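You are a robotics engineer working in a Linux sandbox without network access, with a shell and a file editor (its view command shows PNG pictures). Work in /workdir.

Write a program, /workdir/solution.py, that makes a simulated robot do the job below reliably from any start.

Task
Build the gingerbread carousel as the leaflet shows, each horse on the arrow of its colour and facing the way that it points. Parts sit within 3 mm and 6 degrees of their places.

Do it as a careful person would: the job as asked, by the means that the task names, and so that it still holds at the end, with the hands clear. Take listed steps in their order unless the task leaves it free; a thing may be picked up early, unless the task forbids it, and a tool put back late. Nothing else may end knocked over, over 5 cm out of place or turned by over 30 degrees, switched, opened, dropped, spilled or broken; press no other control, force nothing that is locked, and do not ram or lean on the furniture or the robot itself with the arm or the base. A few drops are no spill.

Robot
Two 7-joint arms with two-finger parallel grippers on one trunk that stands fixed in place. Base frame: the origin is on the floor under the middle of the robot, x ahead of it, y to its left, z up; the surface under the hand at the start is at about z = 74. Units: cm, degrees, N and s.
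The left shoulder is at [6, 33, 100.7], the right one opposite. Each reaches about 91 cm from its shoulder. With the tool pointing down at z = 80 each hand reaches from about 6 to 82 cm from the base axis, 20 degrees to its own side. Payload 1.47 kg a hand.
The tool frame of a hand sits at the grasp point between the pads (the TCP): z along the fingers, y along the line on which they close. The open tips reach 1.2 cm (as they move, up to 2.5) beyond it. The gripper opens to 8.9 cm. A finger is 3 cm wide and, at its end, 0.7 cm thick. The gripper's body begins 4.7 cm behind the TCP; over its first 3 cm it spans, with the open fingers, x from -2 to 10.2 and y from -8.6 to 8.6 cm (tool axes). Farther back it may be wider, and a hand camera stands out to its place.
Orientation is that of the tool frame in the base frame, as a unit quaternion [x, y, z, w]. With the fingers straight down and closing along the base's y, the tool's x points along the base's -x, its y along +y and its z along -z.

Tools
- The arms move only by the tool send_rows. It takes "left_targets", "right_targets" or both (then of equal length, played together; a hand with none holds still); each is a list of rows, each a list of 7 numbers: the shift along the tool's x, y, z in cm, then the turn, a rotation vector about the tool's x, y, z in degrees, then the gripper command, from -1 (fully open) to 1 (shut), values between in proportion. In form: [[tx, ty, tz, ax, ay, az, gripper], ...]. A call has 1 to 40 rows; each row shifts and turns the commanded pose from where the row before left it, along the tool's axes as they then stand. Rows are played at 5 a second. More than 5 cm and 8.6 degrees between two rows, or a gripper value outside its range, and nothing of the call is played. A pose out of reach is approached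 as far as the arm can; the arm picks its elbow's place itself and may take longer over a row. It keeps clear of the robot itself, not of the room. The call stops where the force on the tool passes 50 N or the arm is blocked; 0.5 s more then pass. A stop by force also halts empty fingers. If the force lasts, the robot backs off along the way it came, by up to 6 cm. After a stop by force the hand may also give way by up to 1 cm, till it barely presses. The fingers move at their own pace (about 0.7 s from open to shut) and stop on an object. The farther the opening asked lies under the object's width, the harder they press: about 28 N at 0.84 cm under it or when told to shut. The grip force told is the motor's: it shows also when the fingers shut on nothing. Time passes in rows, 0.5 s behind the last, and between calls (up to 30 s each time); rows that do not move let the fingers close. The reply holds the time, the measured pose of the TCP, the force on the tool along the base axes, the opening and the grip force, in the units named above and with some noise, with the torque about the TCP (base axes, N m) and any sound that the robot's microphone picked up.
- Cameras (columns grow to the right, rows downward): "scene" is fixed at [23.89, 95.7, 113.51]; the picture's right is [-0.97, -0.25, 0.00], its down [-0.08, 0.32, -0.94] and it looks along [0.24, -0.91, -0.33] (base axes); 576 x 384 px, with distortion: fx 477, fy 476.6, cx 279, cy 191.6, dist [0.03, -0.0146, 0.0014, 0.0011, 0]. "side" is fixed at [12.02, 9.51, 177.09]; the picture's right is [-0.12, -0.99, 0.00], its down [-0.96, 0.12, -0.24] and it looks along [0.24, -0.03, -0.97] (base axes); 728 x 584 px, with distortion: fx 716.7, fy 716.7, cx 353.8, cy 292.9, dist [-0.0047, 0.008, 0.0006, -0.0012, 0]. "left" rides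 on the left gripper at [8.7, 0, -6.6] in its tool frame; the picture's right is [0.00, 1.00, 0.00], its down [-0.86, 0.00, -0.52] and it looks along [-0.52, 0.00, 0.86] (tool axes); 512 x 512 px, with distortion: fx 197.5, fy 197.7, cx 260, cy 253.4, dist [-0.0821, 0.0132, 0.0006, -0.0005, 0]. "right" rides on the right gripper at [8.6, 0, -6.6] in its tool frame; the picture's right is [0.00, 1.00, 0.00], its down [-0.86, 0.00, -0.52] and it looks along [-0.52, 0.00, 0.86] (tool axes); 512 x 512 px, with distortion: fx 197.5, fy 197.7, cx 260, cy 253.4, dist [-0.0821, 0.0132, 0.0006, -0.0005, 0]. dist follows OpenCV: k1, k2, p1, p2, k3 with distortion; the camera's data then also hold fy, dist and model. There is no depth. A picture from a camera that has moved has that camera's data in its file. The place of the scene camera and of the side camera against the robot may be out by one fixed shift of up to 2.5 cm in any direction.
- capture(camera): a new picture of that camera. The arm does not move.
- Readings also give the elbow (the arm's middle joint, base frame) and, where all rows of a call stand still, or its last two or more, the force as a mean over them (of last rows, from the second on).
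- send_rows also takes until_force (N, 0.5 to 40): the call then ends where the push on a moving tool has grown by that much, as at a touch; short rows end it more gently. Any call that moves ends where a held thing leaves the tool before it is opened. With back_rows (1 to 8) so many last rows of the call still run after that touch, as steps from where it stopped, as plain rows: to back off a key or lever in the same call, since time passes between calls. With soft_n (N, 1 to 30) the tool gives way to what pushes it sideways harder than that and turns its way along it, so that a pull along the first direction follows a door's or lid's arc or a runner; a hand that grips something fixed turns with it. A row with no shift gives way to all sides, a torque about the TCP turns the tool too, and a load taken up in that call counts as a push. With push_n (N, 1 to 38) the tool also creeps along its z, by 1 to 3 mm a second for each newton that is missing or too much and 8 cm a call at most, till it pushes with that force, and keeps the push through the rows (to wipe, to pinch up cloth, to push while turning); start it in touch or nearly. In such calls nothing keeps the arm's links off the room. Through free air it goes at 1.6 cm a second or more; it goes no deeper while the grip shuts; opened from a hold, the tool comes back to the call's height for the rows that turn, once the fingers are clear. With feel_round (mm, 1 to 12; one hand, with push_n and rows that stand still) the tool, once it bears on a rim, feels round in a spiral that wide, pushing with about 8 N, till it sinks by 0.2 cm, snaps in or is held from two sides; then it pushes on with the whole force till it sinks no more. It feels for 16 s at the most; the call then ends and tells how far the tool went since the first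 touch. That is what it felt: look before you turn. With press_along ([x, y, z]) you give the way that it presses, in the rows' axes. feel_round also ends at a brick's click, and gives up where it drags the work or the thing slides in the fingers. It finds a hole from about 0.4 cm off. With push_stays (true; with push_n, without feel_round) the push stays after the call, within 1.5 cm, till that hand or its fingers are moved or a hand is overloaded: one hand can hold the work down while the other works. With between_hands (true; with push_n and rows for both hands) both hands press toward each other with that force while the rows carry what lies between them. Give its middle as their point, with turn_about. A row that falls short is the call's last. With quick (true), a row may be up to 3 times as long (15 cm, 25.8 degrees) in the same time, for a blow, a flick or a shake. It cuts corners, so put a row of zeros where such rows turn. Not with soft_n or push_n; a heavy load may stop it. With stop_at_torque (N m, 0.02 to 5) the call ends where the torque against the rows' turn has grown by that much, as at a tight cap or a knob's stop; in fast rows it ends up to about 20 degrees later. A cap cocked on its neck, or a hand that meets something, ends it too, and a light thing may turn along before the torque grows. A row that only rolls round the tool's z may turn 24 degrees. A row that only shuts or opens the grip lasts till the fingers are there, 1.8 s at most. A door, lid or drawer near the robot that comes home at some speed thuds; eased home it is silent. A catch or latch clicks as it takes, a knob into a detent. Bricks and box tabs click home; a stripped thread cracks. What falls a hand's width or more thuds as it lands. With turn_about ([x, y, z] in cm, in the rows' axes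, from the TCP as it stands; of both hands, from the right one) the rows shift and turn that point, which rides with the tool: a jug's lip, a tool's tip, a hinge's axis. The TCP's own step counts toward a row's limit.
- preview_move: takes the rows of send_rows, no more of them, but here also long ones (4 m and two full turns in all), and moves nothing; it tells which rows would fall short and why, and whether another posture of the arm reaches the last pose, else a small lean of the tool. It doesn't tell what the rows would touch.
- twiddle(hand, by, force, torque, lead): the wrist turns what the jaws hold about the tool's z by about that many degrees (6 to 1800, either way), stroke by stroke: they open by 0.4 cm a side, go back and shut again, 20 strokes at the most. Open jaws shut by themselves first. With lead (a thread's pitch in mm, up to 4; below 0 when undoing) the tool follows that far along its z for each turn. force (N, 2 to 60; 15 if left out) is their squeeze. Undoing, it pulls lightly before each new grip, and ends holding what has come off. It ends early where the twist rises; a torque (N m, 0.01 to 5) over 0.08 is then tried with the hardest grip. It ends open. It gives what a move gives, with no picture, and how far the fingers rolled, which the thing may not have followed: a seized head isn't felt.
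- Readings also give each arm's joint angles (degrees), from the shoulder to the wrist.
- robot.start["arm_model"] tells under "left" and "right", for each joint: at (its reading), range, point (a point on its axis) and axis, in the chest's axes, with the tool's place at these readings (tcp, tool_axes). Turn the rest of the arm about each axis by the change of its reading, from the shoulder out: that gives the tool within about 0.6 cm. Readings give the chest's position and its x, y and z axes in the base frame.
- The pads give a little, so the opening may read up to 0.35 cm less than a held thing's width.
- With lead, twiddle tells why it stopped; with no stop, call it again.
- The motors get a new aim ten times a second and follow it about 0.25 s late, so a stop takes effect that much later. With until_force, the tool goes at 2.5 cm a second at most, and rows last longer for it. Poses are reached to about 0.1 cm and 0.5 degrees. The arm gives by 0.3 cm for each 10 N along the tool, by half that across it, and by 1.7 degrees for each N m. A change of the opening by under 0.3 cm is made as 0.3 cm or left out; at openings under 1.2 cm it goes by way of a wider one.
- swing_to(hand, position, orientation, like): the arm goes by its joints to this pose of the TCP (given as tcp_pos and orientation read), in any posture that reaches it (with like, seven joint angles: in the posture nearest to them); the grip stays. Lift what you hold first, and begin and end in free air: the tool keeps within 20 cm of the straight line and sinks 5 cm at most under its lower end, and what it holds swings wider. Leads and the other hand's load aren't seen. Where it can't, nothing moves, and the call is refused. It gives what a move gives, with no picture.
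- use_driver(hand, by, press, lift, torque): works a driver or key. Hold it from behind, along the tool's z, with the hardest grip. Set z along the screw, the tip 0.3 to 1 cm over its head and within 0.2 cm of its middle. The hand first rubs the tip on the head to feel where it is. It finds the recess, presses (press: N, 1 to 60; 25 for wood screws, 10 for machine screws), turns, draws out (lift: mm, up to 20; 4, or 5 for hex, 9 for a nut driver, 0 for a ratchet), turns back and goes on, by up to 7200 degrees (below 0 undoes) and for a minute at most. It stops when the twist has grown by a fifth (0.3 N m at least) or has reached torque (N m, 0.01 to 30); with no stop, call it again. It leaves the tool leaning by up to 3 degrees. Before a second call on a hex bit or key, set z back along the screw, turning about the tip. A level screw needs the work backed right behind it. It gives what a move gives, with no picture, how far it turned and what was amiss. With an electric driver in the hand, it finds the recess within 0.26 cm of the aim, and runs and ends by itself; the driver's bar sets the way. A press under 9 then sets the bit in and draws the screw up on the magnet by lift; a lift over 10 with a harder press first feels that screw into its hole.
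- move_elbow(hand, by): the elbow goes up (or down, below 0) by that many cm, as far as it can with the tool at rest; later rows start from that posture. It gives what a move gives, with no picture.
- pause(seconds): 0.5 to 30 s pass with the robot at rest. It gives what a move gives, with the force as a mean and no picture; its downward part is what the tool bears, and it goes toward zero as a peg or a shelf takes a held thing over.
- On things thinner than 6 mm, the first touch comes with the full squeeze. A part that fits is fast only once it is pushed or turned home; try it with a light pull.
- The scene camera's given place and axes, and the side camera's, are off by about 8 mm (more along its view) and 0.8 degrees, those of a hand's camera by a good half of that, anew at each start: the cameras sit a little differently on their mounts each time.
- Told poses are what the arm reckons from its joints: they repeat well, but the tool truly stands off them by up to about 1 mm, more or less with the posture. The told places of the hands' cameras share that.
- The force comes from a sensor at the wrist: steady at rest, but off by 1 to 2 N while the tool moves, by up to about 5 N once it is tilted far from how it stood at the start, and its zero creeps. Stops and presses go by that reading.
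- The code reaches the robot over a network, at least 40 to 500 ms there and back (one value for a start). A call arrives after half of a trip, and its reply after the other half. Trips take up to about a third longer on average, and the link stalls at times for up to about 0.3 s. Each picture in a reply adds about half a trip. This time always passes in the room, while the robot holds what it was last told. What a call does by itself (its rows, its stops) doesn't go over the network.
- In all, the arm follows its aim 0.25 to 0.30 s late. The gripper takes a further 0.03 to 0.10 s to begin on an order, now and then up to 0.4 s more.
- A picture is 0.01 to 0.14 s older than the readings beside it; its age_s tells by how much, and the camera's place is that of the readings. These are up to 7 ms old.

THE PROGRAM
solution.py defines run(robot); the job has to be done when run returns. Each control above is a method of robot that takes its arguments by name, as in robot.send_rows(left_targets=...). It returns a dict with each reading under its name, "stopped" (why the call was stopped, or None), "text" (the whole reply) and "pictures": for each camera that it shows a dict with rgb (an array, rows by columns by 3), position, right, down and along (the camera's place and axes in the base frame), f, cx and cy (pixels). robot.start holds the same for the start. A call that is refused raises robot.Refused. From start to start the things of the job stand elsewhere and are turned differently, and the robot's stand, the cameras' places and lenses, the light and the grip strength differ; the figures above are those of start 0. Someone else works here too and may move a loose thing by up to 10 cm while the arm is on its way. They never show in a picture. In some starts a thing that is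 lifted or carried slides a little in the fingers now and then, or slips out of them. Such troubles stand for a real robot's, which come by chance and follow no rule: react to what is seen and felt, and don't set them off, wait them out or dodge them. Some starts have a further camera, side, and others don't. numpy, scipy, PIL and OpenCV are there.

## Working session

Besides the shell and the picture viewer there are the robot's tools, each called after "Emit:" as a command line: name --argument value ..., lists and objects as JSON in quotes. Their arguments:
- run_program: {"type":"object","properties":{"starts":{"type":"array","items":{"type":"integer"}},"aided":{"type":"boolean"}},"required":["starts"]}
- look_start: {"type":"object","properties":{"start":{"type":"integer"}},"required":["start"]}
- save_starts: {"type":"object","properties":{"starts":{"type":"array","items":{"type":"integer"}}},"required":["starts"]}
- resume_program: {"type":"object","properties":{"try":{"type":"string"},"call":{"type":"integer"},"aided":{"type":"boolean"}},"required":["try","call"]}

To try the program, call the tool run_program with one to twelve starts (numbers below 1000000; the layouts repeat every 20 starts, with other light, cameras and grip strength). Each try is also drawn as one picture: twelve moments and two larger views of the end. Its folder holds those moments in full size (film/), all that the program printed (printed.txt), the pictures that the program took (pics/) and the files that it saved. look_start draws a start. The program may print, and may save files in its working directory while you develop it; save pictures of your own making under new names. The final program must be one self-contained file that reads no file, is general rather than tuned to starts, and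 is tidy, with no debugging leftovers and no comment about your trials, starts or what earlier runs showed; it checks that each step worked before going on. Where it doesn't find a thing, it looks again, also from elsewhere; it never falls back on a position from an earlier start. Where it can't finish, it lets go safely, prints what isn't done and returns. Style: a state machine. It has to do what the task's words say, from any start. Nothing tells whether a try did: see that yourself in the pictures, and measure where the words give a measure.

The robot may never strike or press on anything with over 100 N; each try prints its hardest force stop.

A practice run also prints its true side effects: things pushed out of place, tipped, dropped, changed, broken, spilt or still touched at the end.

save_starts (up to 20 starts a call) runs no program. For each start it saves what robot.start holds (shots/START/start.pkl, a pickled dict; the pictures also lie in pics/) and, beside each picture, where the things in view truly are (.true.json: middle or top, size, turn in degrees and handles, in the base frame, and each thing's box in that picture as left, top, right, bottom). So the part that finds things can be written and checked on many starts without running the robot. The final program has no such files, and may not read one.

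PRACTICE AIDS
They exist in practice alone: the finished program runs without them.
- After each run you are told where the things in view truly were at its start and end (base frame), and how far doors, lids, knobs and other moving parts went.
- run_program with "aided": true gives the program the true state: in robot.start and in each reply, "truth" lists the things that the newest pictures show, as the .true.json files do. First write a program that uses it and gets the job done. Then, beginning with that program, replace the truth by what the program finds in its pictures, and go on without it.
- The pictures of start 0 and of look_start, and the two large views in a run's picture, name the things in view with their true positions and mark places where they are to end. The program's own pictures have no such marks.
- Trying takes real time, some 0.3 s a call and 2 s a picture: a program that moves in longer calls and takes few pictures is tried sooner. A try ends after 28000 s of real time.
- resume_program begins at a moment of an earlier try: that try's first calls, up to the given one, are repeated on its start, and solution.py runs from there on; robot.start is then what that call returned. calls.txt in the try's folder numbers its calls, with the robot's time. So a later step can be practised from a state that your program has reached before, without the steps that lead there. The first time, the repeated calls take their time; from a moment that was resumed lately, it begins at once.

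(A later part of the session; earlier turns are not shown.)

```bash
cd /workdir && cat src/d_motion.py; sed -n 1,260p src/e_job.py
```

```text
# ------------------------------------------------------------------------------------ motion

FULL_OPENING = 8.9
CAMERA = np.array([8.7, 0, -6.6])       # in the tool frame
WRIST = 24.7                            # how far the wrist lies behind the TCP


# A grip: the opening on the way down, the thing's greatest and least width, how much less is asked, and the least force.
Jaws = namedtuple('Jaws', 'clear widest narrowest under force')


class Mishap(Exception):
    """The job can't be finished."""


def lowest_tip(tool, opening):
    """The height of the fingertips' lowest edge."""
    return apply(tool, box((-1.5, 1.5), [0], [finger_reach(opening)]))[:, 2].min()


def corner_grip(place, yaw, lean, jaws):
    """The tool's pose with the fingertips as low as place and the pads beside it; if it leans, their lower corners."""
    tool = pointing_down((0, 0, 0), yaw, lean)
    pad = apply(tool, (np.clip(lean / 30, -1, 1), 0, finger_reach(jaws.widest) - 0.5))
    return shifted(tool, np.subtract(place, (*pad[:2], lowest_tip(tool, jaws.widest))))


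def hand_clearance(tool, opening, points):
    """The least gap between points and the room that the hand sweeps as it comes down to this pose."""
    tip, half, leans = finger_reach(opening), opening / 2, tilt_of(tool) > 1
    blocks = [(-1.55, 1.55, half + 0.75, tip), (-1, 1, half + 1.5, tip - 0.8), (-1.4, 1.4, half + 3.3, tip - 4.2),
              (-1.4, 1.4, 5.8 + 0.32 * opening, tip - 5.3), (-3, 3.5, 5.9, -4.7), (-6, 6, 6, -7.3), (3, 10.6, 2.6, -5.8),
              (-9, 9, 9, -20)]
    points = points[np.linalg.norm(points[:, :2] - apply(tool, (0, 0, -12))[:2], axis=1) < (24 if leans else 13)]
    x, y, z = apply(inverse(tool), np.vstack([points - (0, 0, up) for up in range(0, 14 if leans else 1, 2)])).T
    return min(np.max([back - x, x - front, abs(y) - side, z - low], axis=0).min(initial=9) for back, front, side, low in blocks)


def joint_chain(model, angles):
    """The elbow's place and the tool's pose, in the chest's frame, at these joint angles."""
    axes = unit(np.array(model['axis'], float))
    turns = Rotation.from_rotvec(axes * (np.asarray(angles) - model['at'])[:, None], degrees=True).as_matrix()
    R, shift, joints = np.eye(3), np.zeros(3), []
    for point, joint_turn in zip(np.array(model['point'], float), turns):
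        joints.append(R @ point + shift)
        shift, R = shift + R @ (point - joint_turn @ point), R @ joint_turn
    return joints[3], R @ model['tcp'] + shift, R @ np.array(model['tool_axes']).T


class Arm:
    """One arm with its gripper and camera. readings is shared by both arms."""

    def __init__(self, robot, side, readings):
        self.robot, self.side, self.readings = robot, side, readings
        self.sign = 1 if side == 'left' else -1
        self.model = robot.start['arm_model'][side]
        self.chest = np.array(readings['chest position'], float)
        self.shoulder = pose(self.chest + self.model['point'][1])
        self.asked = FULL_OPENING
        self.forget()

    def forget(self):
        """Goes back to the told poses of the TCP and the camera."""
        self.mount, self.cast = np.eye(4), None
        self.offset, self.eye_offset = np.zeros(3), np.zeros(3)     # what the told places of the TCP and the camera lack
        self.aim = self.tool

    @property
    def tool(self):
        return pose(self.readings[self.side + '_tcp_pos'] + self.offset, Rotation.from_quat(self.readings[self.side + '_orientation']))

    @property
    def opening(self):
        return self.readings[self.side + '_opening']

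    @property
    def squeeze(self):
        return self.readings[self.side + '_grip_force']

    @property
    def force(self):
        return np.array(self.readings[self.side + '_force'])

    def heading(self, T):
        offset = T[:2, 3] - self.shoulder[:2, 3]
        return np.degrees(np.arctan2(offset[1], offset[0]))

    def note(self, reply):
        """Keeps a reply's readings. True if its move ran to the end."""
        self.readings.update(reply)
        if 'heard: crash' in reply['text']:
            raise Mishap('something broke')
        miss = unstep(inverse(self.aim) @ self.tool)
        if reply['stopped'] or np.linalg.norm(miss[:3]) > 0.6 or np.linalg.norm(miss[3:]) > 2.5:
            self.aim = self.tool
            return False
        return True

    def posture(self, goal):
        """Joint angles for the pose, with the elbow up and no farther out than the shoulder."""
        heading = self.heading(goal)
        usual = np.array([-self.sign * heading, 0, 0, 115, 0, 65, -self.sign * np.clip(wrap(heading - yaw_of(goal)), -165, 165)])
        low, high = np.array(self.model['range'], float).T + [[3], [-3]]
        low[0], high[0] = -85, 85

        def errors(angles):
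            elbow, place, axes = joint_chain(self.model, angles)
            twist = Rotation.from_matrix(goal[:3, :3].T @ axes).as_rotvec()
            outward = max(0, self.sign * (elbow[1] - self.model['point'][1][1]) + 3) if self.side == 'right' else 0
            return np.r_[place + self.chest - goal[:3, 3], 30 * twist, 0.002 * (angles - usual)[[0, 2]], 0.15 * outward]

        return least_squares(errors, np.clip(usual, low + 1, high - 1), bounds=(low, high)).x

    def reaches(self, goal):
        """Whether the joints have a posture for the pose, also somewhat higher up."""
        for T in (goal, raised(goal, 12)):
            _, place, axes = joint_chain(self.model, self.posture(T))
            if np.linalg.norm(place + self.chest - T[:3, 3]) > 0.3 or abs(axes - T[:3, :3]).max() > 0.02:
                return False
        return True

    def within_reach(self, T):
        """T, or the nearest place at its height that the wrist reaches."""
        *way, up = apply(T, (0, 0, -WRIST)) - self.shoulder[:3, 3]
        reach, farthest = np.hypot(*way), 7.6 + np.sqrt(max(63 ** 2 - up ** 2, 0))
        return shifted(T, np.array([*way, 0]) * (np.clip(reach, 22, farthest) / reach - 1))

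    def level_way(self, start, goal, pace):
        """Legs from start to goal on which the wrist turns the way that keeps it within its range."""
        first, last = (self.heading(T) + wrap(yaw_of(T) - self.heading(T)) for T in (start, goal))
        middle = pointing_down((start[:3, 3] + goal[:3, 3]) / 2, (first + last) / 2, (pitch_of(start) + pitch_of(goal)) / 2)
        return [(middle, pace), (goal, pace)]

    def swing(self, goal):
        """Goes through free air, by the joints if the robot finds a way."""
        try:
            reply = self.robot.swing_to(hand=self.side, position=(goal[:3, 3] - self.offset).tolist(), like=self.posture(goal).tolist(),
                                        orientation=Rotation.from_matrix(goal[:3, :3]).as_quat().tolist())
        except self.robot.Refused:
            return self.move(*self.level_way(self.aim, goal, 3))
        self.aim = goal
        return self.note(reply)

    def move(self, *legs, **guards):
        """Goes along straight lines and settles; each leg is a (pose, cm per row) pair. True if nothing stopped it."""
        rows, jaws = [], 1 - 2 * self.asked / FULL_OPENING
        for goal, pace in legs:
            start = self.aim
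            shift, twist = goal[:3, 3] - start[:3, 3], unstep(inverse(start) @ goal)[3:]
            count = int(np.ceil(max(np.linalg.norm(shift) / pace, np.linalg.norm(twist) / 8, 1)))
            for k in range(count):
                axes = (start @ step(np.r_[0, 0, 0, twist * k / count]))[:3, :3]
                rows.append([*(axes.T @ shift / count), *(twist / count), jaws])
            self.aim = goal
        return self.send(rows + [[0] * 6 + [jaws]], **guards)

    def send(self, rows, **guards):
        for first in range(0, len(rows), 40):
            reply = self.robot.send_rows(**{self.side + '_targets': np.array(rows[first:first + 40]).tolist()}, **guards)
            if reply['stopped']:
                break
        return self.note(reply)

    def grip(self, *openings):
        """Takes the jaws to these openings, one after the other."""
        self.asked = openings[-1]
        self.send([[0] * 6 + [1 - 2 * opening / FULL_OPENING] for opening in openings])

    def pinch(self, jaws):
        """Shuts lightly on a brittle thing. False if nothing is there.

        The jaws press hard once they are asked for a millimetre less than a rigid thing's width. Short
        of that their force varies from one shutting to the next, so they try till it is enough.
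        """
        width = jaws.widest
        self.grip(width + 0.02)
        for attempt in range(12):
            if self.squeeze >= jaws.force * (1 if attempt < 8 else 0.6):
                return True
            if self.squeeze > 0.6:
                width = max(width, self.opening - 0.03)
            else:
                width = max(jaws.narrowest, min(width, self.opening + 0.01))
            self.grip(width + 0.5, width - jaws.under)
        return False

    def look(self):
        view = View(self.robot.capture(camera=self.side)['pictures'][self.side], self.mount, self.eye_offset, self.cast)
        view.tool, view.open_rows = self.tool, 0.6 * len(view.rgb)
        view.others = [(hand_model(self.opening), view.tool)]
        return view

    def adopt(self, views, mount, shift):
        """Takes on a calibration, and makes the told places of the TCP agree with those of the camera."""
        terms = np.vstack([np.c_[view.tool[:3, :3], np.eye(3)] for view in views] + [np.c_[np.zeros((3, 3)), 0.3 * np.eye(3)]])
        gaps = np.concatenate([view.told[:3, 3] - view.tool[:3, 3] for view in views] + [np.zeros(3)])
        self.mount, self.cast = mount, np.median([view.cast for view in views], axis=0)
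        self.eye_offset, self.offset = shift, shift + np.linalg.lstsq(terms, gaps, rcond=None)[0][3:]
        self.aim = shifted(self.aim, self.offset)

    def lower(self, goal, pace, force):
        """Goes down to goal under a force guard. False if something holds the tool back.

        The guard may also trip in free air, so one stop that leaves no load behind doesn't count.
        """
        unloaded, height = self.force[2], np.inf
        while True:
            arrived = self.move((goal, pace), until_force=force)
            if self.force[2] - unloaded > 0.7 * force:
                return False
            if arrived or self.tool[2, 3] < goal[2, 3] + 0.12:
                return True
            if height - self.tool[2, 3] < 0.15:
                return False
            height = self.tool[2, 3]
# ------------------------------------------------------------------------ the kinds of parts

BASE_HEIGHT = 78.4      # first guess at the base's top; the calibration measures it
BOARD = -3.0            # the board's top, from the base's top
LEANS = -55, 35         # how far a hand may lean with its fingertips on the board


class Kind:
    """What is known of one kind of part. Heights count from its origin, which is at its bottom."""
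    waits = BOARD       # the height of its origin at the start, from the base's top
    racked = 0          # how deep it stands in its rack
    host = None         # the kind that it goes onto, if not the base
    sinks = 1.6         # how far it goes down from the first touch of its seat
    floor = 1.7         # the height of what lies under the fingertips when it is seated
    symmetry = 0        # the turn that leaves it the same; 0 if it is round
    sway = 14           # how far it may pivot between the pads
    soft = False        # whether it gives in the grip
    waist = 0.9         # the height at which it is gripped when it has fallen over
    girth = 0.4         # half its thickness there
    edge_jaws = None    # the grip across its edges, if it is flat
    rights = 3          # the tilt from which it rights itself on the board; None if it can't stand there

    def __init__(self, name, model, marks, hold, jaws, mate, **traits):
        self.name, self.model, self.marks, self.jaws = name, model, marks, jaws
        self.hold = hold                    # the height of the TCP in the grip
        self.mate = mate                    # the radius of what fits its seat
        self.plain = self.fine = model      # for the search, and for close views
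        self.__dict__.update(traits)
        self.points = np.vstack([piece.points for piece in model])
        self.height = self.points[:, 2].max()
        self.radius = np.hypot(*self.points[:, :2].T).max()
        self.flat = self.edge_jaws is not None
        self.tips = hold - finger_reach(jaws.widest)
        self.colours = list(dict.fromkeys([marks[0][0]] + [piece.colour for piece in self.plain if piece.colour == 'brown']))

    def grip_pose(self, T, yaw, lean):
        """The tool's pose in the grip on a part that stands at T."""
        tool = corner_grip((*T[:2, 3], T[2, 3] + self.tips), yaw, lean, self.jaws)
        return T @ inverse(upright(T[:3, 3], yaw_of(T))) @ tool


def horse_kind(colour):
    return Kind(colour + ' horse', horse_model(colour), [(colour, 4.3, 0, 0.8), (colour, 4.7, 0.8, 0.3)],
                5.6, Jaws(2.0, 0.9, 0.9, 0.085, 2), 1.5,
                waits=-2.4, racked=1.2, symmetry=360, edge_jaws=Jaws(4.4, 3.05, 2.7, 0.085, 2))


KINDS = {kind.name: kind for kind in (
    Kind('column', COLUMN, [('wafer', z, 0.8, 0.9) for z in (1, 3, 5, 7)] + [('tan', 9.6, 0.8, 0.9), ('wafer', 0, 3, -0.3)],
         8.8, Jaws(5.0, 3.6, 3.5, 0.085, 2), 1.8, plain=PLAIN_COLUMN, waist=5.2, girth=1.8, rights=10),
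    Kind('stick', STICK, [('striped', z, radius, share) for z in range(3, 12) for radius, share in ((0, 0.9), (1.6, -1))],
         10.0, Jaws(2.2, 1.0, 1.0, 0.215, 3), 0.5,
         waits=-1.6, racked=1.6, plain=PLAIN_STICK, fine=STRIPED_STICK, waist=7.5, girth=0.5),
    Kind('roof', ROOF, [('brown', 0.8, 4.5, 0.8), ('brown', 0.8, 7, 0.8), ('white', 0, 11.5, 0.8)],
         3.3, Jaws(5.4, 4.02, 3.95, 0.18, 2.8), 7.8, sinks=2.0, floor=0.85, symmetry=72, soft=True, plain=PLAIN_ROOF, girth=8),
    Kind('gumdrop', GUMDROP, [('green', 0.8, 0.4, 0.9), ('green', 1.6, 0, 0.9)],
         2.75, Jaws(3.5, 2.24, 2.08, 0.085, 1.6), 0.55, host='stick', sinks=1.2, floor=0.1, sway=0, girth=1.1, rights=35),
    Kind('cone', CONE, [('tan', 1, 1.6, 0.9), ('tan', 3, 0.8, 0.9), ('tan', 5, 0, 0.9)],
         2.5, Jaws(6.5, 5.22, 4.95, 0.085, 2), 2.05, host='roof', floor=0.15, sway=18, waist=1.2, girth=2.3, rights=35),
    Kind('star', STAR, [('yellow', 3.6, 0, 0.9), ('yellow', 3.9, 0.5, 0.6)],
         5.5, Jaws(2.0, 0.8, 0.8, 0.085, 2), 0.26, host='cone', waits=-1.6, racked=1.7, symmetry=180, sway=0,
         waist=4.1, rights=None, edge_jaws=Jaws(4.6, 3.3, 2.7, 0.085, 2)))}
BASE_MARKS = [(colour, 0, 6.4, 0.05) for colour in ARROW_COLOURS] + [('brown', 0, 3.4, 0.8)]


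class Part:
    """One part. seat is its place in the base's frame, and pose is where it was seen to wait (None: unknown).

    Once it has strayed, last is the place where it was last known to be.
    """

    def __init__(self, kind, seat):
        self.kind, self.seat, self.pose, self.last, self.placed, self.tries = kind, seat, None, None, False, 0


def slack(level, height, tilt=0, yaw=3):
    return level, level, height, tilt, tilt, yaw


def rack_shape(kind, place):
    """The top of the rack round a part that waits at this place, as a list of (model, pose) pairs."""
    return [([Solid('tan', disc(2.2, -0.5, kind.racked, sides=8))], pose(place))] if kind.racked else []


def recognise(views, kind, place):
    """The best pose of a standing part of this kind near a place, and how sure it is (1 at most)."""
    best, rack = (None, -1), rack_shape(kind, place)
    for yaw in np.arange(0, kind.symmetry or 1, 15 if kind.flat else 6):
        found = best_pose(views, kind.plain, upright(place, yaw), level_changes(0.9, 0.3), rack, margin=2)
        best = max(best, found, key=lambda entry: entry[1])
    if best[1] < 0.3:
        return best[0], 0
    fit = Fit(views, kind.model, best[0], slack(0.3, 0.02), rack)
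    return fit.pose, best[1] * fit.support


def recognise_tumbled(clues, kind, place, floor, others):
    """The best fit of a part of this kind near a place, whichever way it lies."""
    samples, fits, tried = [inner_points(kind.plain, colour) for colour in kind.colours], [], []
    axes = slice(0 if kind.symmetry else 2, 3)
    for T in tumbled_poses(clues, samples, place, floor):
        if len(tried) < 6 and all(abs(T - U)[:3, axes].max() > 0.4 for U in tried):
            tried.append(T)
            fits.append(Fit([clue.view for clue in clues], kind.model, T, slack(0.4, 0.4, 8, 8), others,
                            T @ pose((0, 0, kind.height / 2)), reaches=(4, 3, 2, 1.5)))
    return max(fits, key=lambda fit: fit.met * fit.support)


def with_spin(views, kind, T, others):
    """T, spun about its axis so that a stick's stripes agree with the views."""
    if kind.fine is kind.model:
        return T
    trials = [best_pose(views, kind.fine, T @ turn('z', yaw), level_changes(0, 1), others) for yaw in range(0, 180, 12)]
    return max(trials, key=lambda trial: trial[1])[0]


def nearest_views(views, place, count=3):
    return sorted((view for view in views if view.shows(view.project(place), 25)),
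                  key=lambda view: np.linalg.norm(view.eye - place))[:count]


# ----------------------------------------------------------------------------------- the job

BASE_OUTLINE = np.vstack([disc(10.8, BOARD, -2.5)] + [lathe([(radius, 0)]) for radius in (2.5, 5, 7.5, 9.5)])
LEAFLET = np.array([(14.6 + 0.58 * up, y, up - 4) for up in range(0, 28, 3) for y in range(-18, 25, 3)])
BOARD_PLACES = lattice(np.arange(-17, 9, 2.5), span(40, 2.5), [BOARD])
TABLE_ROOM = lattice(np.arange(-23, 14, 0.5), span(48, 0.5), np.arange(BOARD - 0.8, 15, 0.6))


class Job:
    """The state machine: each state is a method that returns the next one."""

    def __init__(self, robot):
        self.robot, readings = robot, dict(robot.start)
        self.arms = [Arm(robot, 'right', readings), Arm(robot, 'left', readings)]
        self.views = [View(picture) for picture in robot.start['pictures'].values()]
        self.parts, self.racks, self.parked, self.starts = [], [], set(), 0
        self.board = self.base = self.base_model = None     # the base's pose at first and now, and its model
        self.arm = self.part = self.jaws = None             # what is in use
        self.pick_yaw = self.place_yaw = self.lean = None   # the hand's turn at the part and at its seat, and its lean
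        self.pick = self.put = None                         # the tool's pose at the grip, and where a fallen part is set down
        self.grasp = self.seat = None                       # the held part's pose in the tool frame, and its seat as seen
        self.misses, self.aside = 0, None                   # failed tries at this seat, and how far off its middle the next one aims

    def run(self):
        state = self.find_base
        while state:
            try:
                state = state()
            except (Mishap, self.robot.Refused) as reason:
                print('Stopped:', reason)
                state = self.give_up if state not in (self.give_up, self.finish) else None

    # ---- what is where

    def known(self, but=None, base=None):
        """Every part of known place but one, with its pose."""
        base = self.base if base is None else base
        return [(part, base @ part.seat if part.placed else part.pose) for part in self.parts
                if part is not but and (part.placed or part.pose is not None)]

    def shapes(self, but=None, base=None):
        """What may hide a part, as (model, pose) pairs."""
        racks = [shape for kind, place in self.racks for shape in rack_shape(kind, place)]
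        return [(part.kind.model, T) for part, T in self.known(but, base)] + racks

    def obstacles(self, but=None):
        racks = [place + lattice(span(2, 1), span(2.5, 1.25), [kind.racked]) for kind, place in self.racks]
        return np.vstack([apply(self.base, BASE_OUTLINE)] + [apply(T, part.kind.points) for part, T in self.known(but)] + racks)

    def surroundings(self):
        """What the hand has to keep clear of while it works on the present part."""
        return np.vstack([self.obstacles(but=self.part), apply(self.board, LEAFLET)])

    def nearest(self, name):
        """The part of this name whose seat is nearest to that of the present part."""
        return min((part for part in self.parts if part.kind.name == name), key=lambda part: apart(part.seat, self.part.seat))

    def is_vacant(self, T):
        taken = [(self.base, 10.5)] + [(U, 10 if part.kind.name == 'roof' else 1.6) for part, U in self.known()]
        return all(apart(T, U) > radius for U, radius in taken)

    def spot(self, views):
        """Gives every waiting part of unknown place the best place at which the views show one of its kind."""
        wanted = [part for part in self.parts if part.pose is None and part.last is None and not part.placed]
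        for kind in sorted(dict.fromkeys(part.kind for part in wanted), key=lambda kind: -kind.radius):
            places = likely_places(views, kind.marks, self.base[2, 3] + kind.waits, max(2.2, kind.radius))
            found = [recognise(nearest_views(views, place), kind, place) for place in places
                     if nearest_views(views, place) and self.is_vacant(pose(place))]
            found = [T for T, sureness in sorted(found, key=lambda entry: -entry[1]) if sureness > 0.2]
            found = [T for k, T in enumerate(found) if self.is_vacant(T) and all(apart(T, U) > 1.5 for U in found[:k])]
            parts = [part for part in wanted if part.kind is kind]
            for part, T in zip(parts, sorted(found[:len(parts)], key=lambda T: apart(T, self.base))):
                part.pose = T
                if kind.racked and not part.tries:
                    self.racks.append((kind, T[:3, 3]))

    def hunt(self, views, near=None):
        """The present part's pose, however it stands or lies, anywhere or near a place. None if the views don't show it."""
        kind, others = self.part.kind, [(self.base_model[:1], self.base)] + self.shapes(but=self.part)
        clues = {view: Clue(view, kind.colours, [(self.base_model, self.base)] + others[1:]) for view in views}
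        room = apply(self.board, TABLE_ROOM)
        room = room if near is None else room[np.linalg.norm(room - near, axis=1) < 4]
        best = None
        for place in blobs(clues.values(), room, max(2 * kind.girth, 1.5)):
            nearest = [clues[view] for view in nearest_views(views, place, 4)]
            if len(nearest) > 1:
                fit = recognise_tumbled(nearest, kind, place, self.board[2, 3] + BOARD - 1.4, others)
                if fit.support > 0.4 and fit.met > 25 and (best is None or fit.support > best.support):
                    best = fit
            if best and best.support > 0.6:
                break
        return best and best.pose

    def refine(self, view, part):
        """Measures a standing part near where it was seen. None if it isn't there."""
        kind, others = part.kind, self.shapes(but=part)
        fit = Fit([view], kind.model, part.pose, slack(0.3, 0.02), others)
        if fit.support < 0.7:
            T, _ = best_pose([view], kind.model, part.pose, level_changes(0.6, 0.15, span(6, 3) if kind.symmetry else [0]), others)
            fit = max(fit, Fit([view], kind.model, T, slack(0.3, 0.02), others), key=lambda fit: fit.support)
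        return fit.pose if fit.support > 0.4 else None

    def carousel_in(self, view, reaches=(0.45,)):
        """The base's pose as this view shows it, by the roof once that is on. None if it isn't there."""
        roof = self.nearest('roof')
        model, seat = (ROOF, roof.seat) if roof.placed else (self.base_model, np.eye(4))
        others = self.shapes(but=roof if roof.placed else None)
        for reach in reaches:
            T, _ = best_pose([view], model, self.base @ seat, level_changes(reach, 0.15 if reach < 1 else 0.25), others)
            fit = Fit([view], model, T, (0.3, 0.3, 0.15, 0.3, 0.3, 0.7), others)
            if fit.support > 0.5:
                return fit.pose @ inverse(seat)
        return None

    def seat_in(self, view):
        """Where the present part's origin is to end, as this view shows it. None if the carousel isn't there."""
        base = self.carousel_in(view, (0.45, 11))
        if base is None:
            return None
        self.base = upright((*base[:2, 3], self.base[2, 3]), yaw_of(base))
        seat = base @ self.part.seat
        if self.part.kind.host:
            host = self.nearest(self.part.kind.host)
            T = Fit([view], host.kind.model, base @ host.seat, slack(0.15, 0.02, yaw=0.5), self.shapes(host, base)).pose
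            seat = upright((*T[:2, 3], seat[2, 3]), yaw_of(seat))
        return seat

    def is_seated(self, view):
        """Whether the view shows the present part in its seat."""
        part, kind = self.part, self.part.kind
        base = self.base if kind.name == 'roof' else self.carousel_in(view)
        if base is None:
            return False
        others = [(self.base_model[:1], base)] + self.shapes(part, base)
        fit = Fit([view], kind.fine, base @ part.seat, slack(0.1, 0.2, 1, 2), others)
        seat = inverse(base) @ fit.pose
        if (fit.support < 0.5 or apart(seat, part.seat) > 0.27 or not -0.35 < seat[2, 3] - part.seat[2, 3] < 0.25
                or np.linalg.norm(fit.change[3:6]) > 4.5):
            return False
```

```bash
cd /workdir && sed -n 261,560p src/e_job.py
```

```text
        if kind.name in ('roof', 'cone'):
            part.seat = upright((*seat[:2, 3], part.seat[2, 3]), yaw_of(seat))
        return True

    # ---- getting about

    def free_height(self):
        """The TCP's height from which an empty hand may swing anywhere."""
        return max(self.obstacles()[:, 2].max(), self.base[2, 3] + 10) + 7.5

    def rise(self, arm):
        if arm.aim[2, 3] < self.free_height() - 0.5:
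            arm.move((arm.within_reach(at_height(arm.aim, self.free_height())), 3))

    def park(self, arm):
        if arm not in self.parked:
            self.rise(arm)
            y = arm.sign * max(28 if arm.side == 'right' else 45, arm.sign * self.base[1, 3] + 42)
            arm.swing(pointing_down((35, y, self.base[2, 3] + 30), 0))
            self.parked.add(arm)

    def use(self, arm):
        """Gives the room over the table to one arm."""
        self.park(self.arms[1 - self.arms.index(arm)])
        self.parked.discard(arm)
        self.arm = arm

    def travel(self, goal):
        """Takes the empty hand to goal's place and turn, at a height clear of everything."""
        self.rise(self.arm)
        self.arm.swing(self.arm.within_reach(at_height(goal, max(goal[2, 3], self.free_height()))))

    def overview(self, turn_of_hand):
        """Two pictures of the working arm's side of the table."""
        views = []
        for ahead, aside in ((-13, 18), (-1, 30)):
            self.travel(pointing_down(self.board[:3, 3] + (ahead, self.arm.sign * aside, 24), turn_of_hand))
            views.append(self.arm.look())
        return views

    def views_round(self, place, height):
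        """Pictures of a place from three sides, with the TCP at least this high over it and clear of everything."""
        self.use(min(self.arms, key=lambda arm: abs(apart(pose(place), arm.shoulder) - 45) - 5 * (arm is self.arm)))
        arm, points, views = self.arm, self.surroundings(), []
        for yaw in (-120, 0, 120):
            station = arm.within_reach(pointing_down(place + (0, 0, height), arm.heading(pose(place)) + yaw))
            while hand_clearance(station, arm.opening, points) < 1.5 and station[2, 3] < self.free_height():
                station = arm.within_reach(raised(station, 1.5))
            self.travel(station)
            if arm.aim[2, 3] > station[2, 3] + 0.5:
                arm.move((station, 2))
            views.append(arm.look())
        return views

    def cost(self, arm, tool, jaws, points):
        """How awkward a pose of the tool is, by the room round the hand, the wrist's turn and the arm's reach."""
        wrist = tool @ pose((0, 0, -WRIST))
        twist, reach = abs(wrap(yaw_of(tool) - arm.heading(wrist))), apart(wrist, arm.shoulder)
        points = points[points[:, 2] > lowest_tip(tool, jaws.widest) - 0.05]
        return (20 * max(0, 1.0 - hand_clearance(tool, jaws.clear, points)) + twist / 300 + max(0, twist - 150) / 4
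                + max(0, reach - 58) / 3 + max(0, 26 - reach) / 3 + reach / 100 + 0.15 * (arm is not self.arm)
                + 3 * max(0, self.board[1, 3] - 48 - wrist[1, 3]))

    # ---- getting ready

    def find_base(self):
        """Finds the base in the pictures at hand, else in new ones."""
        self.starts += 1
        if self.starts > 4:
            raise Mishap('the base could not be measured')
        for place in likely_places(self.views, BASE_MARKS, BASE_HEIGHT, 8)[:3]:
            misfit, base, colours = min((arrow_ring(view, place) for view in self.views), key=lambda entry: entry[0])
            if misfit < 0.8:
                self.board = self.base = base
                self.base_model, self.parts = base_model(colours), list_parts(colours)
                return self.calibrate_cameras
        return self.look_for_base

    def look_for_base(self):
        self.views, self.parked = [], set()
        for arm in self.arms:
            for y in (8, 32):
                arm.swing(pointing_down((34 + 3 * self.starts, arm.sign * y, BASE_HEIGHT + 30), -arm.sign * 20 * self.starts))
                self.views.append(arm.look())
        return self.find_base

    def calibrate_cameras(self):
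        """Each hand camera sees the base from several sides and heights, which shows how it sits on its mount."""
        overview = []
        for arm in self.arms:
            self.use(arm)
            arm.forget()
            fits, guess = [], self.base
            for station in calibration_stations(arm, self.base):
                self.travel(station)
                if arm.aim[2, 3] > station[2, 3] + 0.1:
                    arm.move((station, 2.5))
                view = arm.look()
                T, _ = best_pose([view], self.base_model, guess, level_changes(3, 0.25, span(3, 3)), margin=2)
                fit = Fit([view], self.base_model, T, (1, 1, 1, 2, 2, 2), reaches=(4, 3, 2, 1.5))
                if fit.support > 0.6:
                    fits.append((view, fit))
                    guess = at_height(self.base, fit.pose[2, 3])
            mount, base, misfit = calibrate(fits, self.base) if len(fits) > 4 else (None, None, np.inf)
            if misfit > 2.5 or (overview and apart(base, self.base) > 0.7):
                self.rise(arm)
                return self.look_for_base
            if not overview:
                self.board = self.base = base
            arm.adopt([view for view, _ in fits], mount, self.base[:3, 3] - base[:3, 3])
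            overview += self.overview(0)
        self.spot(overview)
        return self.choose

    # ---- taking a part

    def plans(self, lean):
        """The ways to take the present part to its seat with this lean: (cost, arm, turn at the part, turn at the seat)."""
        part, kind = self.part, self.part.kind
        seat, points, plans = self.base @ part.seat, self.surroundings(), []

        def cost(arm, T, yaw):
            beside = np.linalg.norm(points[:, :2] - T[:2, 3], axis=1) > kind.mate + 0.5
            return self.cost(arm, kind.grip_pose(T, yaw, lean), kind.jaws, points[beside])

        for arm in self.arms:
            picks = yaw_of(part.pose) + np.arange(0, 360, 180 if kind.flat else kind.symmetry or 15)
            pick_costs = [cost(arm, part.pose, yaw) for yaw in picks]
            if kind.symmetry:
                plans += [(price + cost(arm, seat, yaw + turned), arm, yaw, yaw + turned) for price, yaw in zip(pick_costs, picks)
                          for turned in yaw_of(seat) - yaw_of(part.pose) + np.arange(0, 360, kind.symmetry)]
            else:
                plans += [(min(pick_costs) + cost(arm, seat, yaw), arm, picks[np.argmin(pick_costs)], yaw) for yaw in picks]
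        return plans

    def choose(self):
        """Takes the next part, the arm for it, and the hand's turn at both ends. The hand leans only for want of room."""
        self.part = part = next((part for part in self.parts if not part.placed), None)
        if part is None:
            return self.finish
        if part.pose is None:
            return self.search
        part.tries += 1
        if part.tries > 10:
            raise Mishap(f'the {part.kind.name} could not be taken to its seat')
        if part.pose[2, 2] < np.cos(np.radians(45 if part.kind.name == 'roof' else 22)):
            return self.plan_righting
        best = None
        for lean in (0, 10, 20, 30):
            cost, *plan = min(self.plans(lean), key=lambda plan: plan[0])
            if best is None or cost < best[0] - 2:
                best = cost, *plan, lean
            if best[0] < 12:
                break
        cost, arm, self.pick_yaw, self.place_yaw, self.lean = best
        if cost > 40:
            raise Mishap(f'there is no room to grip the {part.kind.name}')
        self.use(arm)
        self.jaws = part.kind.jaws
        return self.approach

    def approach(self):
        """Measures the part with the camera straight above it, and again with the fingers just over it."""
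        arm, part, kind = self.arm, self.part, self.part.kind
        self.travel(pointing_down(part.pose[:3, 3], self.pick_yaw) @ pose(CAMERA * [-0.8, 0, 0]))
        arm.asked, views, others = self.jaws.clear, [arm.look()], self.shapes(but=part)
        seen = self.refine(views[0], part)
        if seen is None:
            self.miss_part()
            self.spot(views)
            return self.choose
        self.pick_yaw += wrap(yaw_of(seen) - yaw_of(part.pose))
        over = shifted(kind.grip_pose(seen, self.pick_yaw, self.lean), seen[:3, 2] * (kind.height + 3.6 - kind.hold))
        part.pose = seen
        arm.move((at_height(over, max(over[2, 3], self.free_height() - 4)), 2.5), (over, 2))
        views.append(arm.look())
        if Fit(views[1:], kind.model, seen, slack(0.15, 0.02), others).support < 0.4:
            if part.tries > 2:
                self.miss_part()
            return self.choose
        part.pose = Fit(views, kind.fine, with_spin(views[1:], kind, seen, others), slack(0.2, 0.06, yaw=8), others).pose
        self.pick = kind.grip_pose(part.pose, self.pick_yaw, self.lean)
        return self.take

    def miss_part(self):
        """The part isn't as it was seen. If that keeps happening, it may no longer stand upright on its level."""
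        part = self.part
        if part.tries > 2 or part.last is not None:
            part.last = part.pose[:3, 3]
        part.pose = None

    def close_on_part(self):
        """Goes down to the grip and shuts the jaws. False if something is in the way or nothing is there."""
        arm, part = self.arm, self.part
        reached = arm.lower(self.pick, 0.5 if part.last is None else 0.2, 4 if part.last is None else 3)
        if not reached and arm.tool[2, 3] < self.pick[2, 3] + 0.6:
            reached = arm.move((raised(arm.aim, 0.2), 0.2))
        if not (reached and arm.pinch(self.jaws)):
            arm.grip(self.jaws.clear)
            if part.tries > 1:
                self.miss_part()
            return False
        self.grasp = inverse(arm.tool) @ part.pose
        self.grasp[1, 3] -= apply(self.grasp, (0, 0, part.kind.waist))[1]
        part.pose = None
        return True

    def take(self):
        return self.carry if self.close_on_part() else self.choose

    def holds(self):
        return self.arm.squeeze > 0.6

    def over_seat(self, height):
        """The tool's pose that holds the part at this height over the mouth of its seat."""
        tool = pointing_down((0, 0, 0), self.place_yaw, self.lean)
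        mouth = raised(self.base @ self.part.seat, self.part.kind.sinks + height)
        return shifted(tool, (mouth - tool @ self.grasp)[:3, 3])

    def carry(self):
        """Lifts the part and takes it to where the camera sees its seat, with room under it for a slide in the fingers."""
        arm, kind = self.arm, self.part.kind
        start, goal = arm.aim, self.over_seat(2.5)
        if kind.name == 'roof':
            goal = raised(goal @ pose((-12, 0, 0)), 3)
        points, way = self.obstacles(), goal[:2, 3] - start[:2, 3]
        along = np.clip((points[:, :2] - start[:2, 3]) @ way / (way @ way + 0.01), 0, 1)
        aside = np.linalg.norm(points[:, :2] - start[:2, 3] - along[:, None] * way, axis=1)
        hangs = max(kind.hold + 1.5, kind.height + 2 if kind.racked else 0)
        height = max(points[aside < kind.radius + 3.5, 2].max(initial=0) + hangs, goal[2, 3], start[2, 3] + kind.racked + 2,
                     points[aside < 13, 2].max(initial=0) - 1 + min(abs(self.lean), 30) / 8)
        axis = (arm.tool @ self.grasp)[:3, 2]
        drawn = shifted(start, (axis if axis[2] > 0.7 else np.array([0, 0, 1])) * (kind.sinks + 0.4))
        first, last = at_height(drawn, height), at_height(goal, height)
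        arm.move((drawn, 0.5), (first, 2), *arm.level_way(first, last, 2))
        if self.holds():
            arm.lower(goal, 0.5, 3)
        self.misses, self.aside = 0, np.zeros(2)
        return self.line_up

    # ---- seating a part

    def measure_grasp(self, view, others=()):
        """Measures how the part sits in the fingers: it may have slid along its axis or pivoted between the pads."""
        kind = self.part.kind
        squeezed = view.tool @ np.diag([1, self.arm.opening / kind.jaws.widest if kind.soft else 1, 1, 1])
        pivot = view.tool @ pose((0, 0, 1.2)) @ turn('y', np.degrees(np.arctan2(-self.grasp[0, 2], -self.grasp[2, 2])))
        guess, sway = squeezed @ self.grasp, kind.sway if self.jaws is kind.jaws else 14

        def fit_near(T, sideways):
            return Fit([view], kind.fine, T, (sideways, 0.05, 0.3, 0.4, 2 if sway else 0.5, 1.5), others, pivot)

        def search(slide, aside, pitch):
            changes = lattice(span(aside, 0.1), [0], span(0.5, 0.1), [0], span(sway, pitch), [0])
            return best_pose([view], kind.fine, shifted(guess, slide * pivot[:3, 2]), changes, others, pivot)

        slides = np.arange(-0.5, min(kind.height - kind.tips, 4.2), 1.0)
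        trials = sorted((search(slide, 0, 1) for slide in slides), key=lambda trial: -trial[1])
        moved = max((fit_near(T, 0.06) for T, _ in trials[:2]), key=lambda fit: fit.met)
        kept = Fit([view], kind.fine, guess, (0.05, 0.05, 0.04, 0.4, 0.5, 1.5), others, pivot)
        fit = moved if moved.met > 1.08 * kept.met + 3 else kept
        if fit.support < 0.45:
            moved = fit_near(max((search(slide, 1.5, 3) for slide in slides), key=lambda trial: trial[1])[0], 0.3)
            fit = moved if moved.support > 0.5 else fit
        grasp = inverse(squeezed) @ fit.pose
        self.grasp = pose(grasp[:3, 3], Rotation.from_matrix(grasp[:3, :3]))
        view.others.append((kind.model, fit.pose))
        return fit.support

    def still_held(self, view):
        """Whether the part is in the fingers, by their force or else by the view."""
        before = self.grasp
        support = self.measure_grasp(view)
        return self.holds() or (support > 0.5 and np.linalg.norm((self.grasp - before)[:3, 3]) < 0.7)

    def line_up(self):
        """Measures the held part and its seat in one picture."""
        arm = self.arm
        view = arm.look()
        if not self.still_held(view):
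            return self.lost
        self.seat = self.seat_in(view)
        if self.seat is None:
            self.misses += 1
            if self.misses > 3:
                raise Mishap('the carousel was not found')
            arm.move((arm.within_reach(raised(arm.aim, 3)), 1.5))
            return self.line_up
        if apart(self.entry(), arm.aim) > 1 or self.miss()[2] < 1:
            height = arm.aim[2, 3] + max(0, 1.5 - self.miss()[2])
            arm.move((at_height(arm.aim, height), 0.5), (at_height(self.entry(), height), 1.5))
        self.misses = 0
        return self.enter

    def entry(self):
        """The tool's pose that holds the part upright at the mouth of its seat."""
        kind, yaw = self.part.kind, yaw_of(self.arm.tool @ self.grasp)
        if kind.symmetry:
            yaw += (yaw_of(self.seat) - yaw + kind.symmetry / 2) % kind.symmetry - kind.symmetry / 2
        return upright(self.seat[:3, 3] + (0, 0, kind.sinks), yaw) @ inverse(self.grasp)
```

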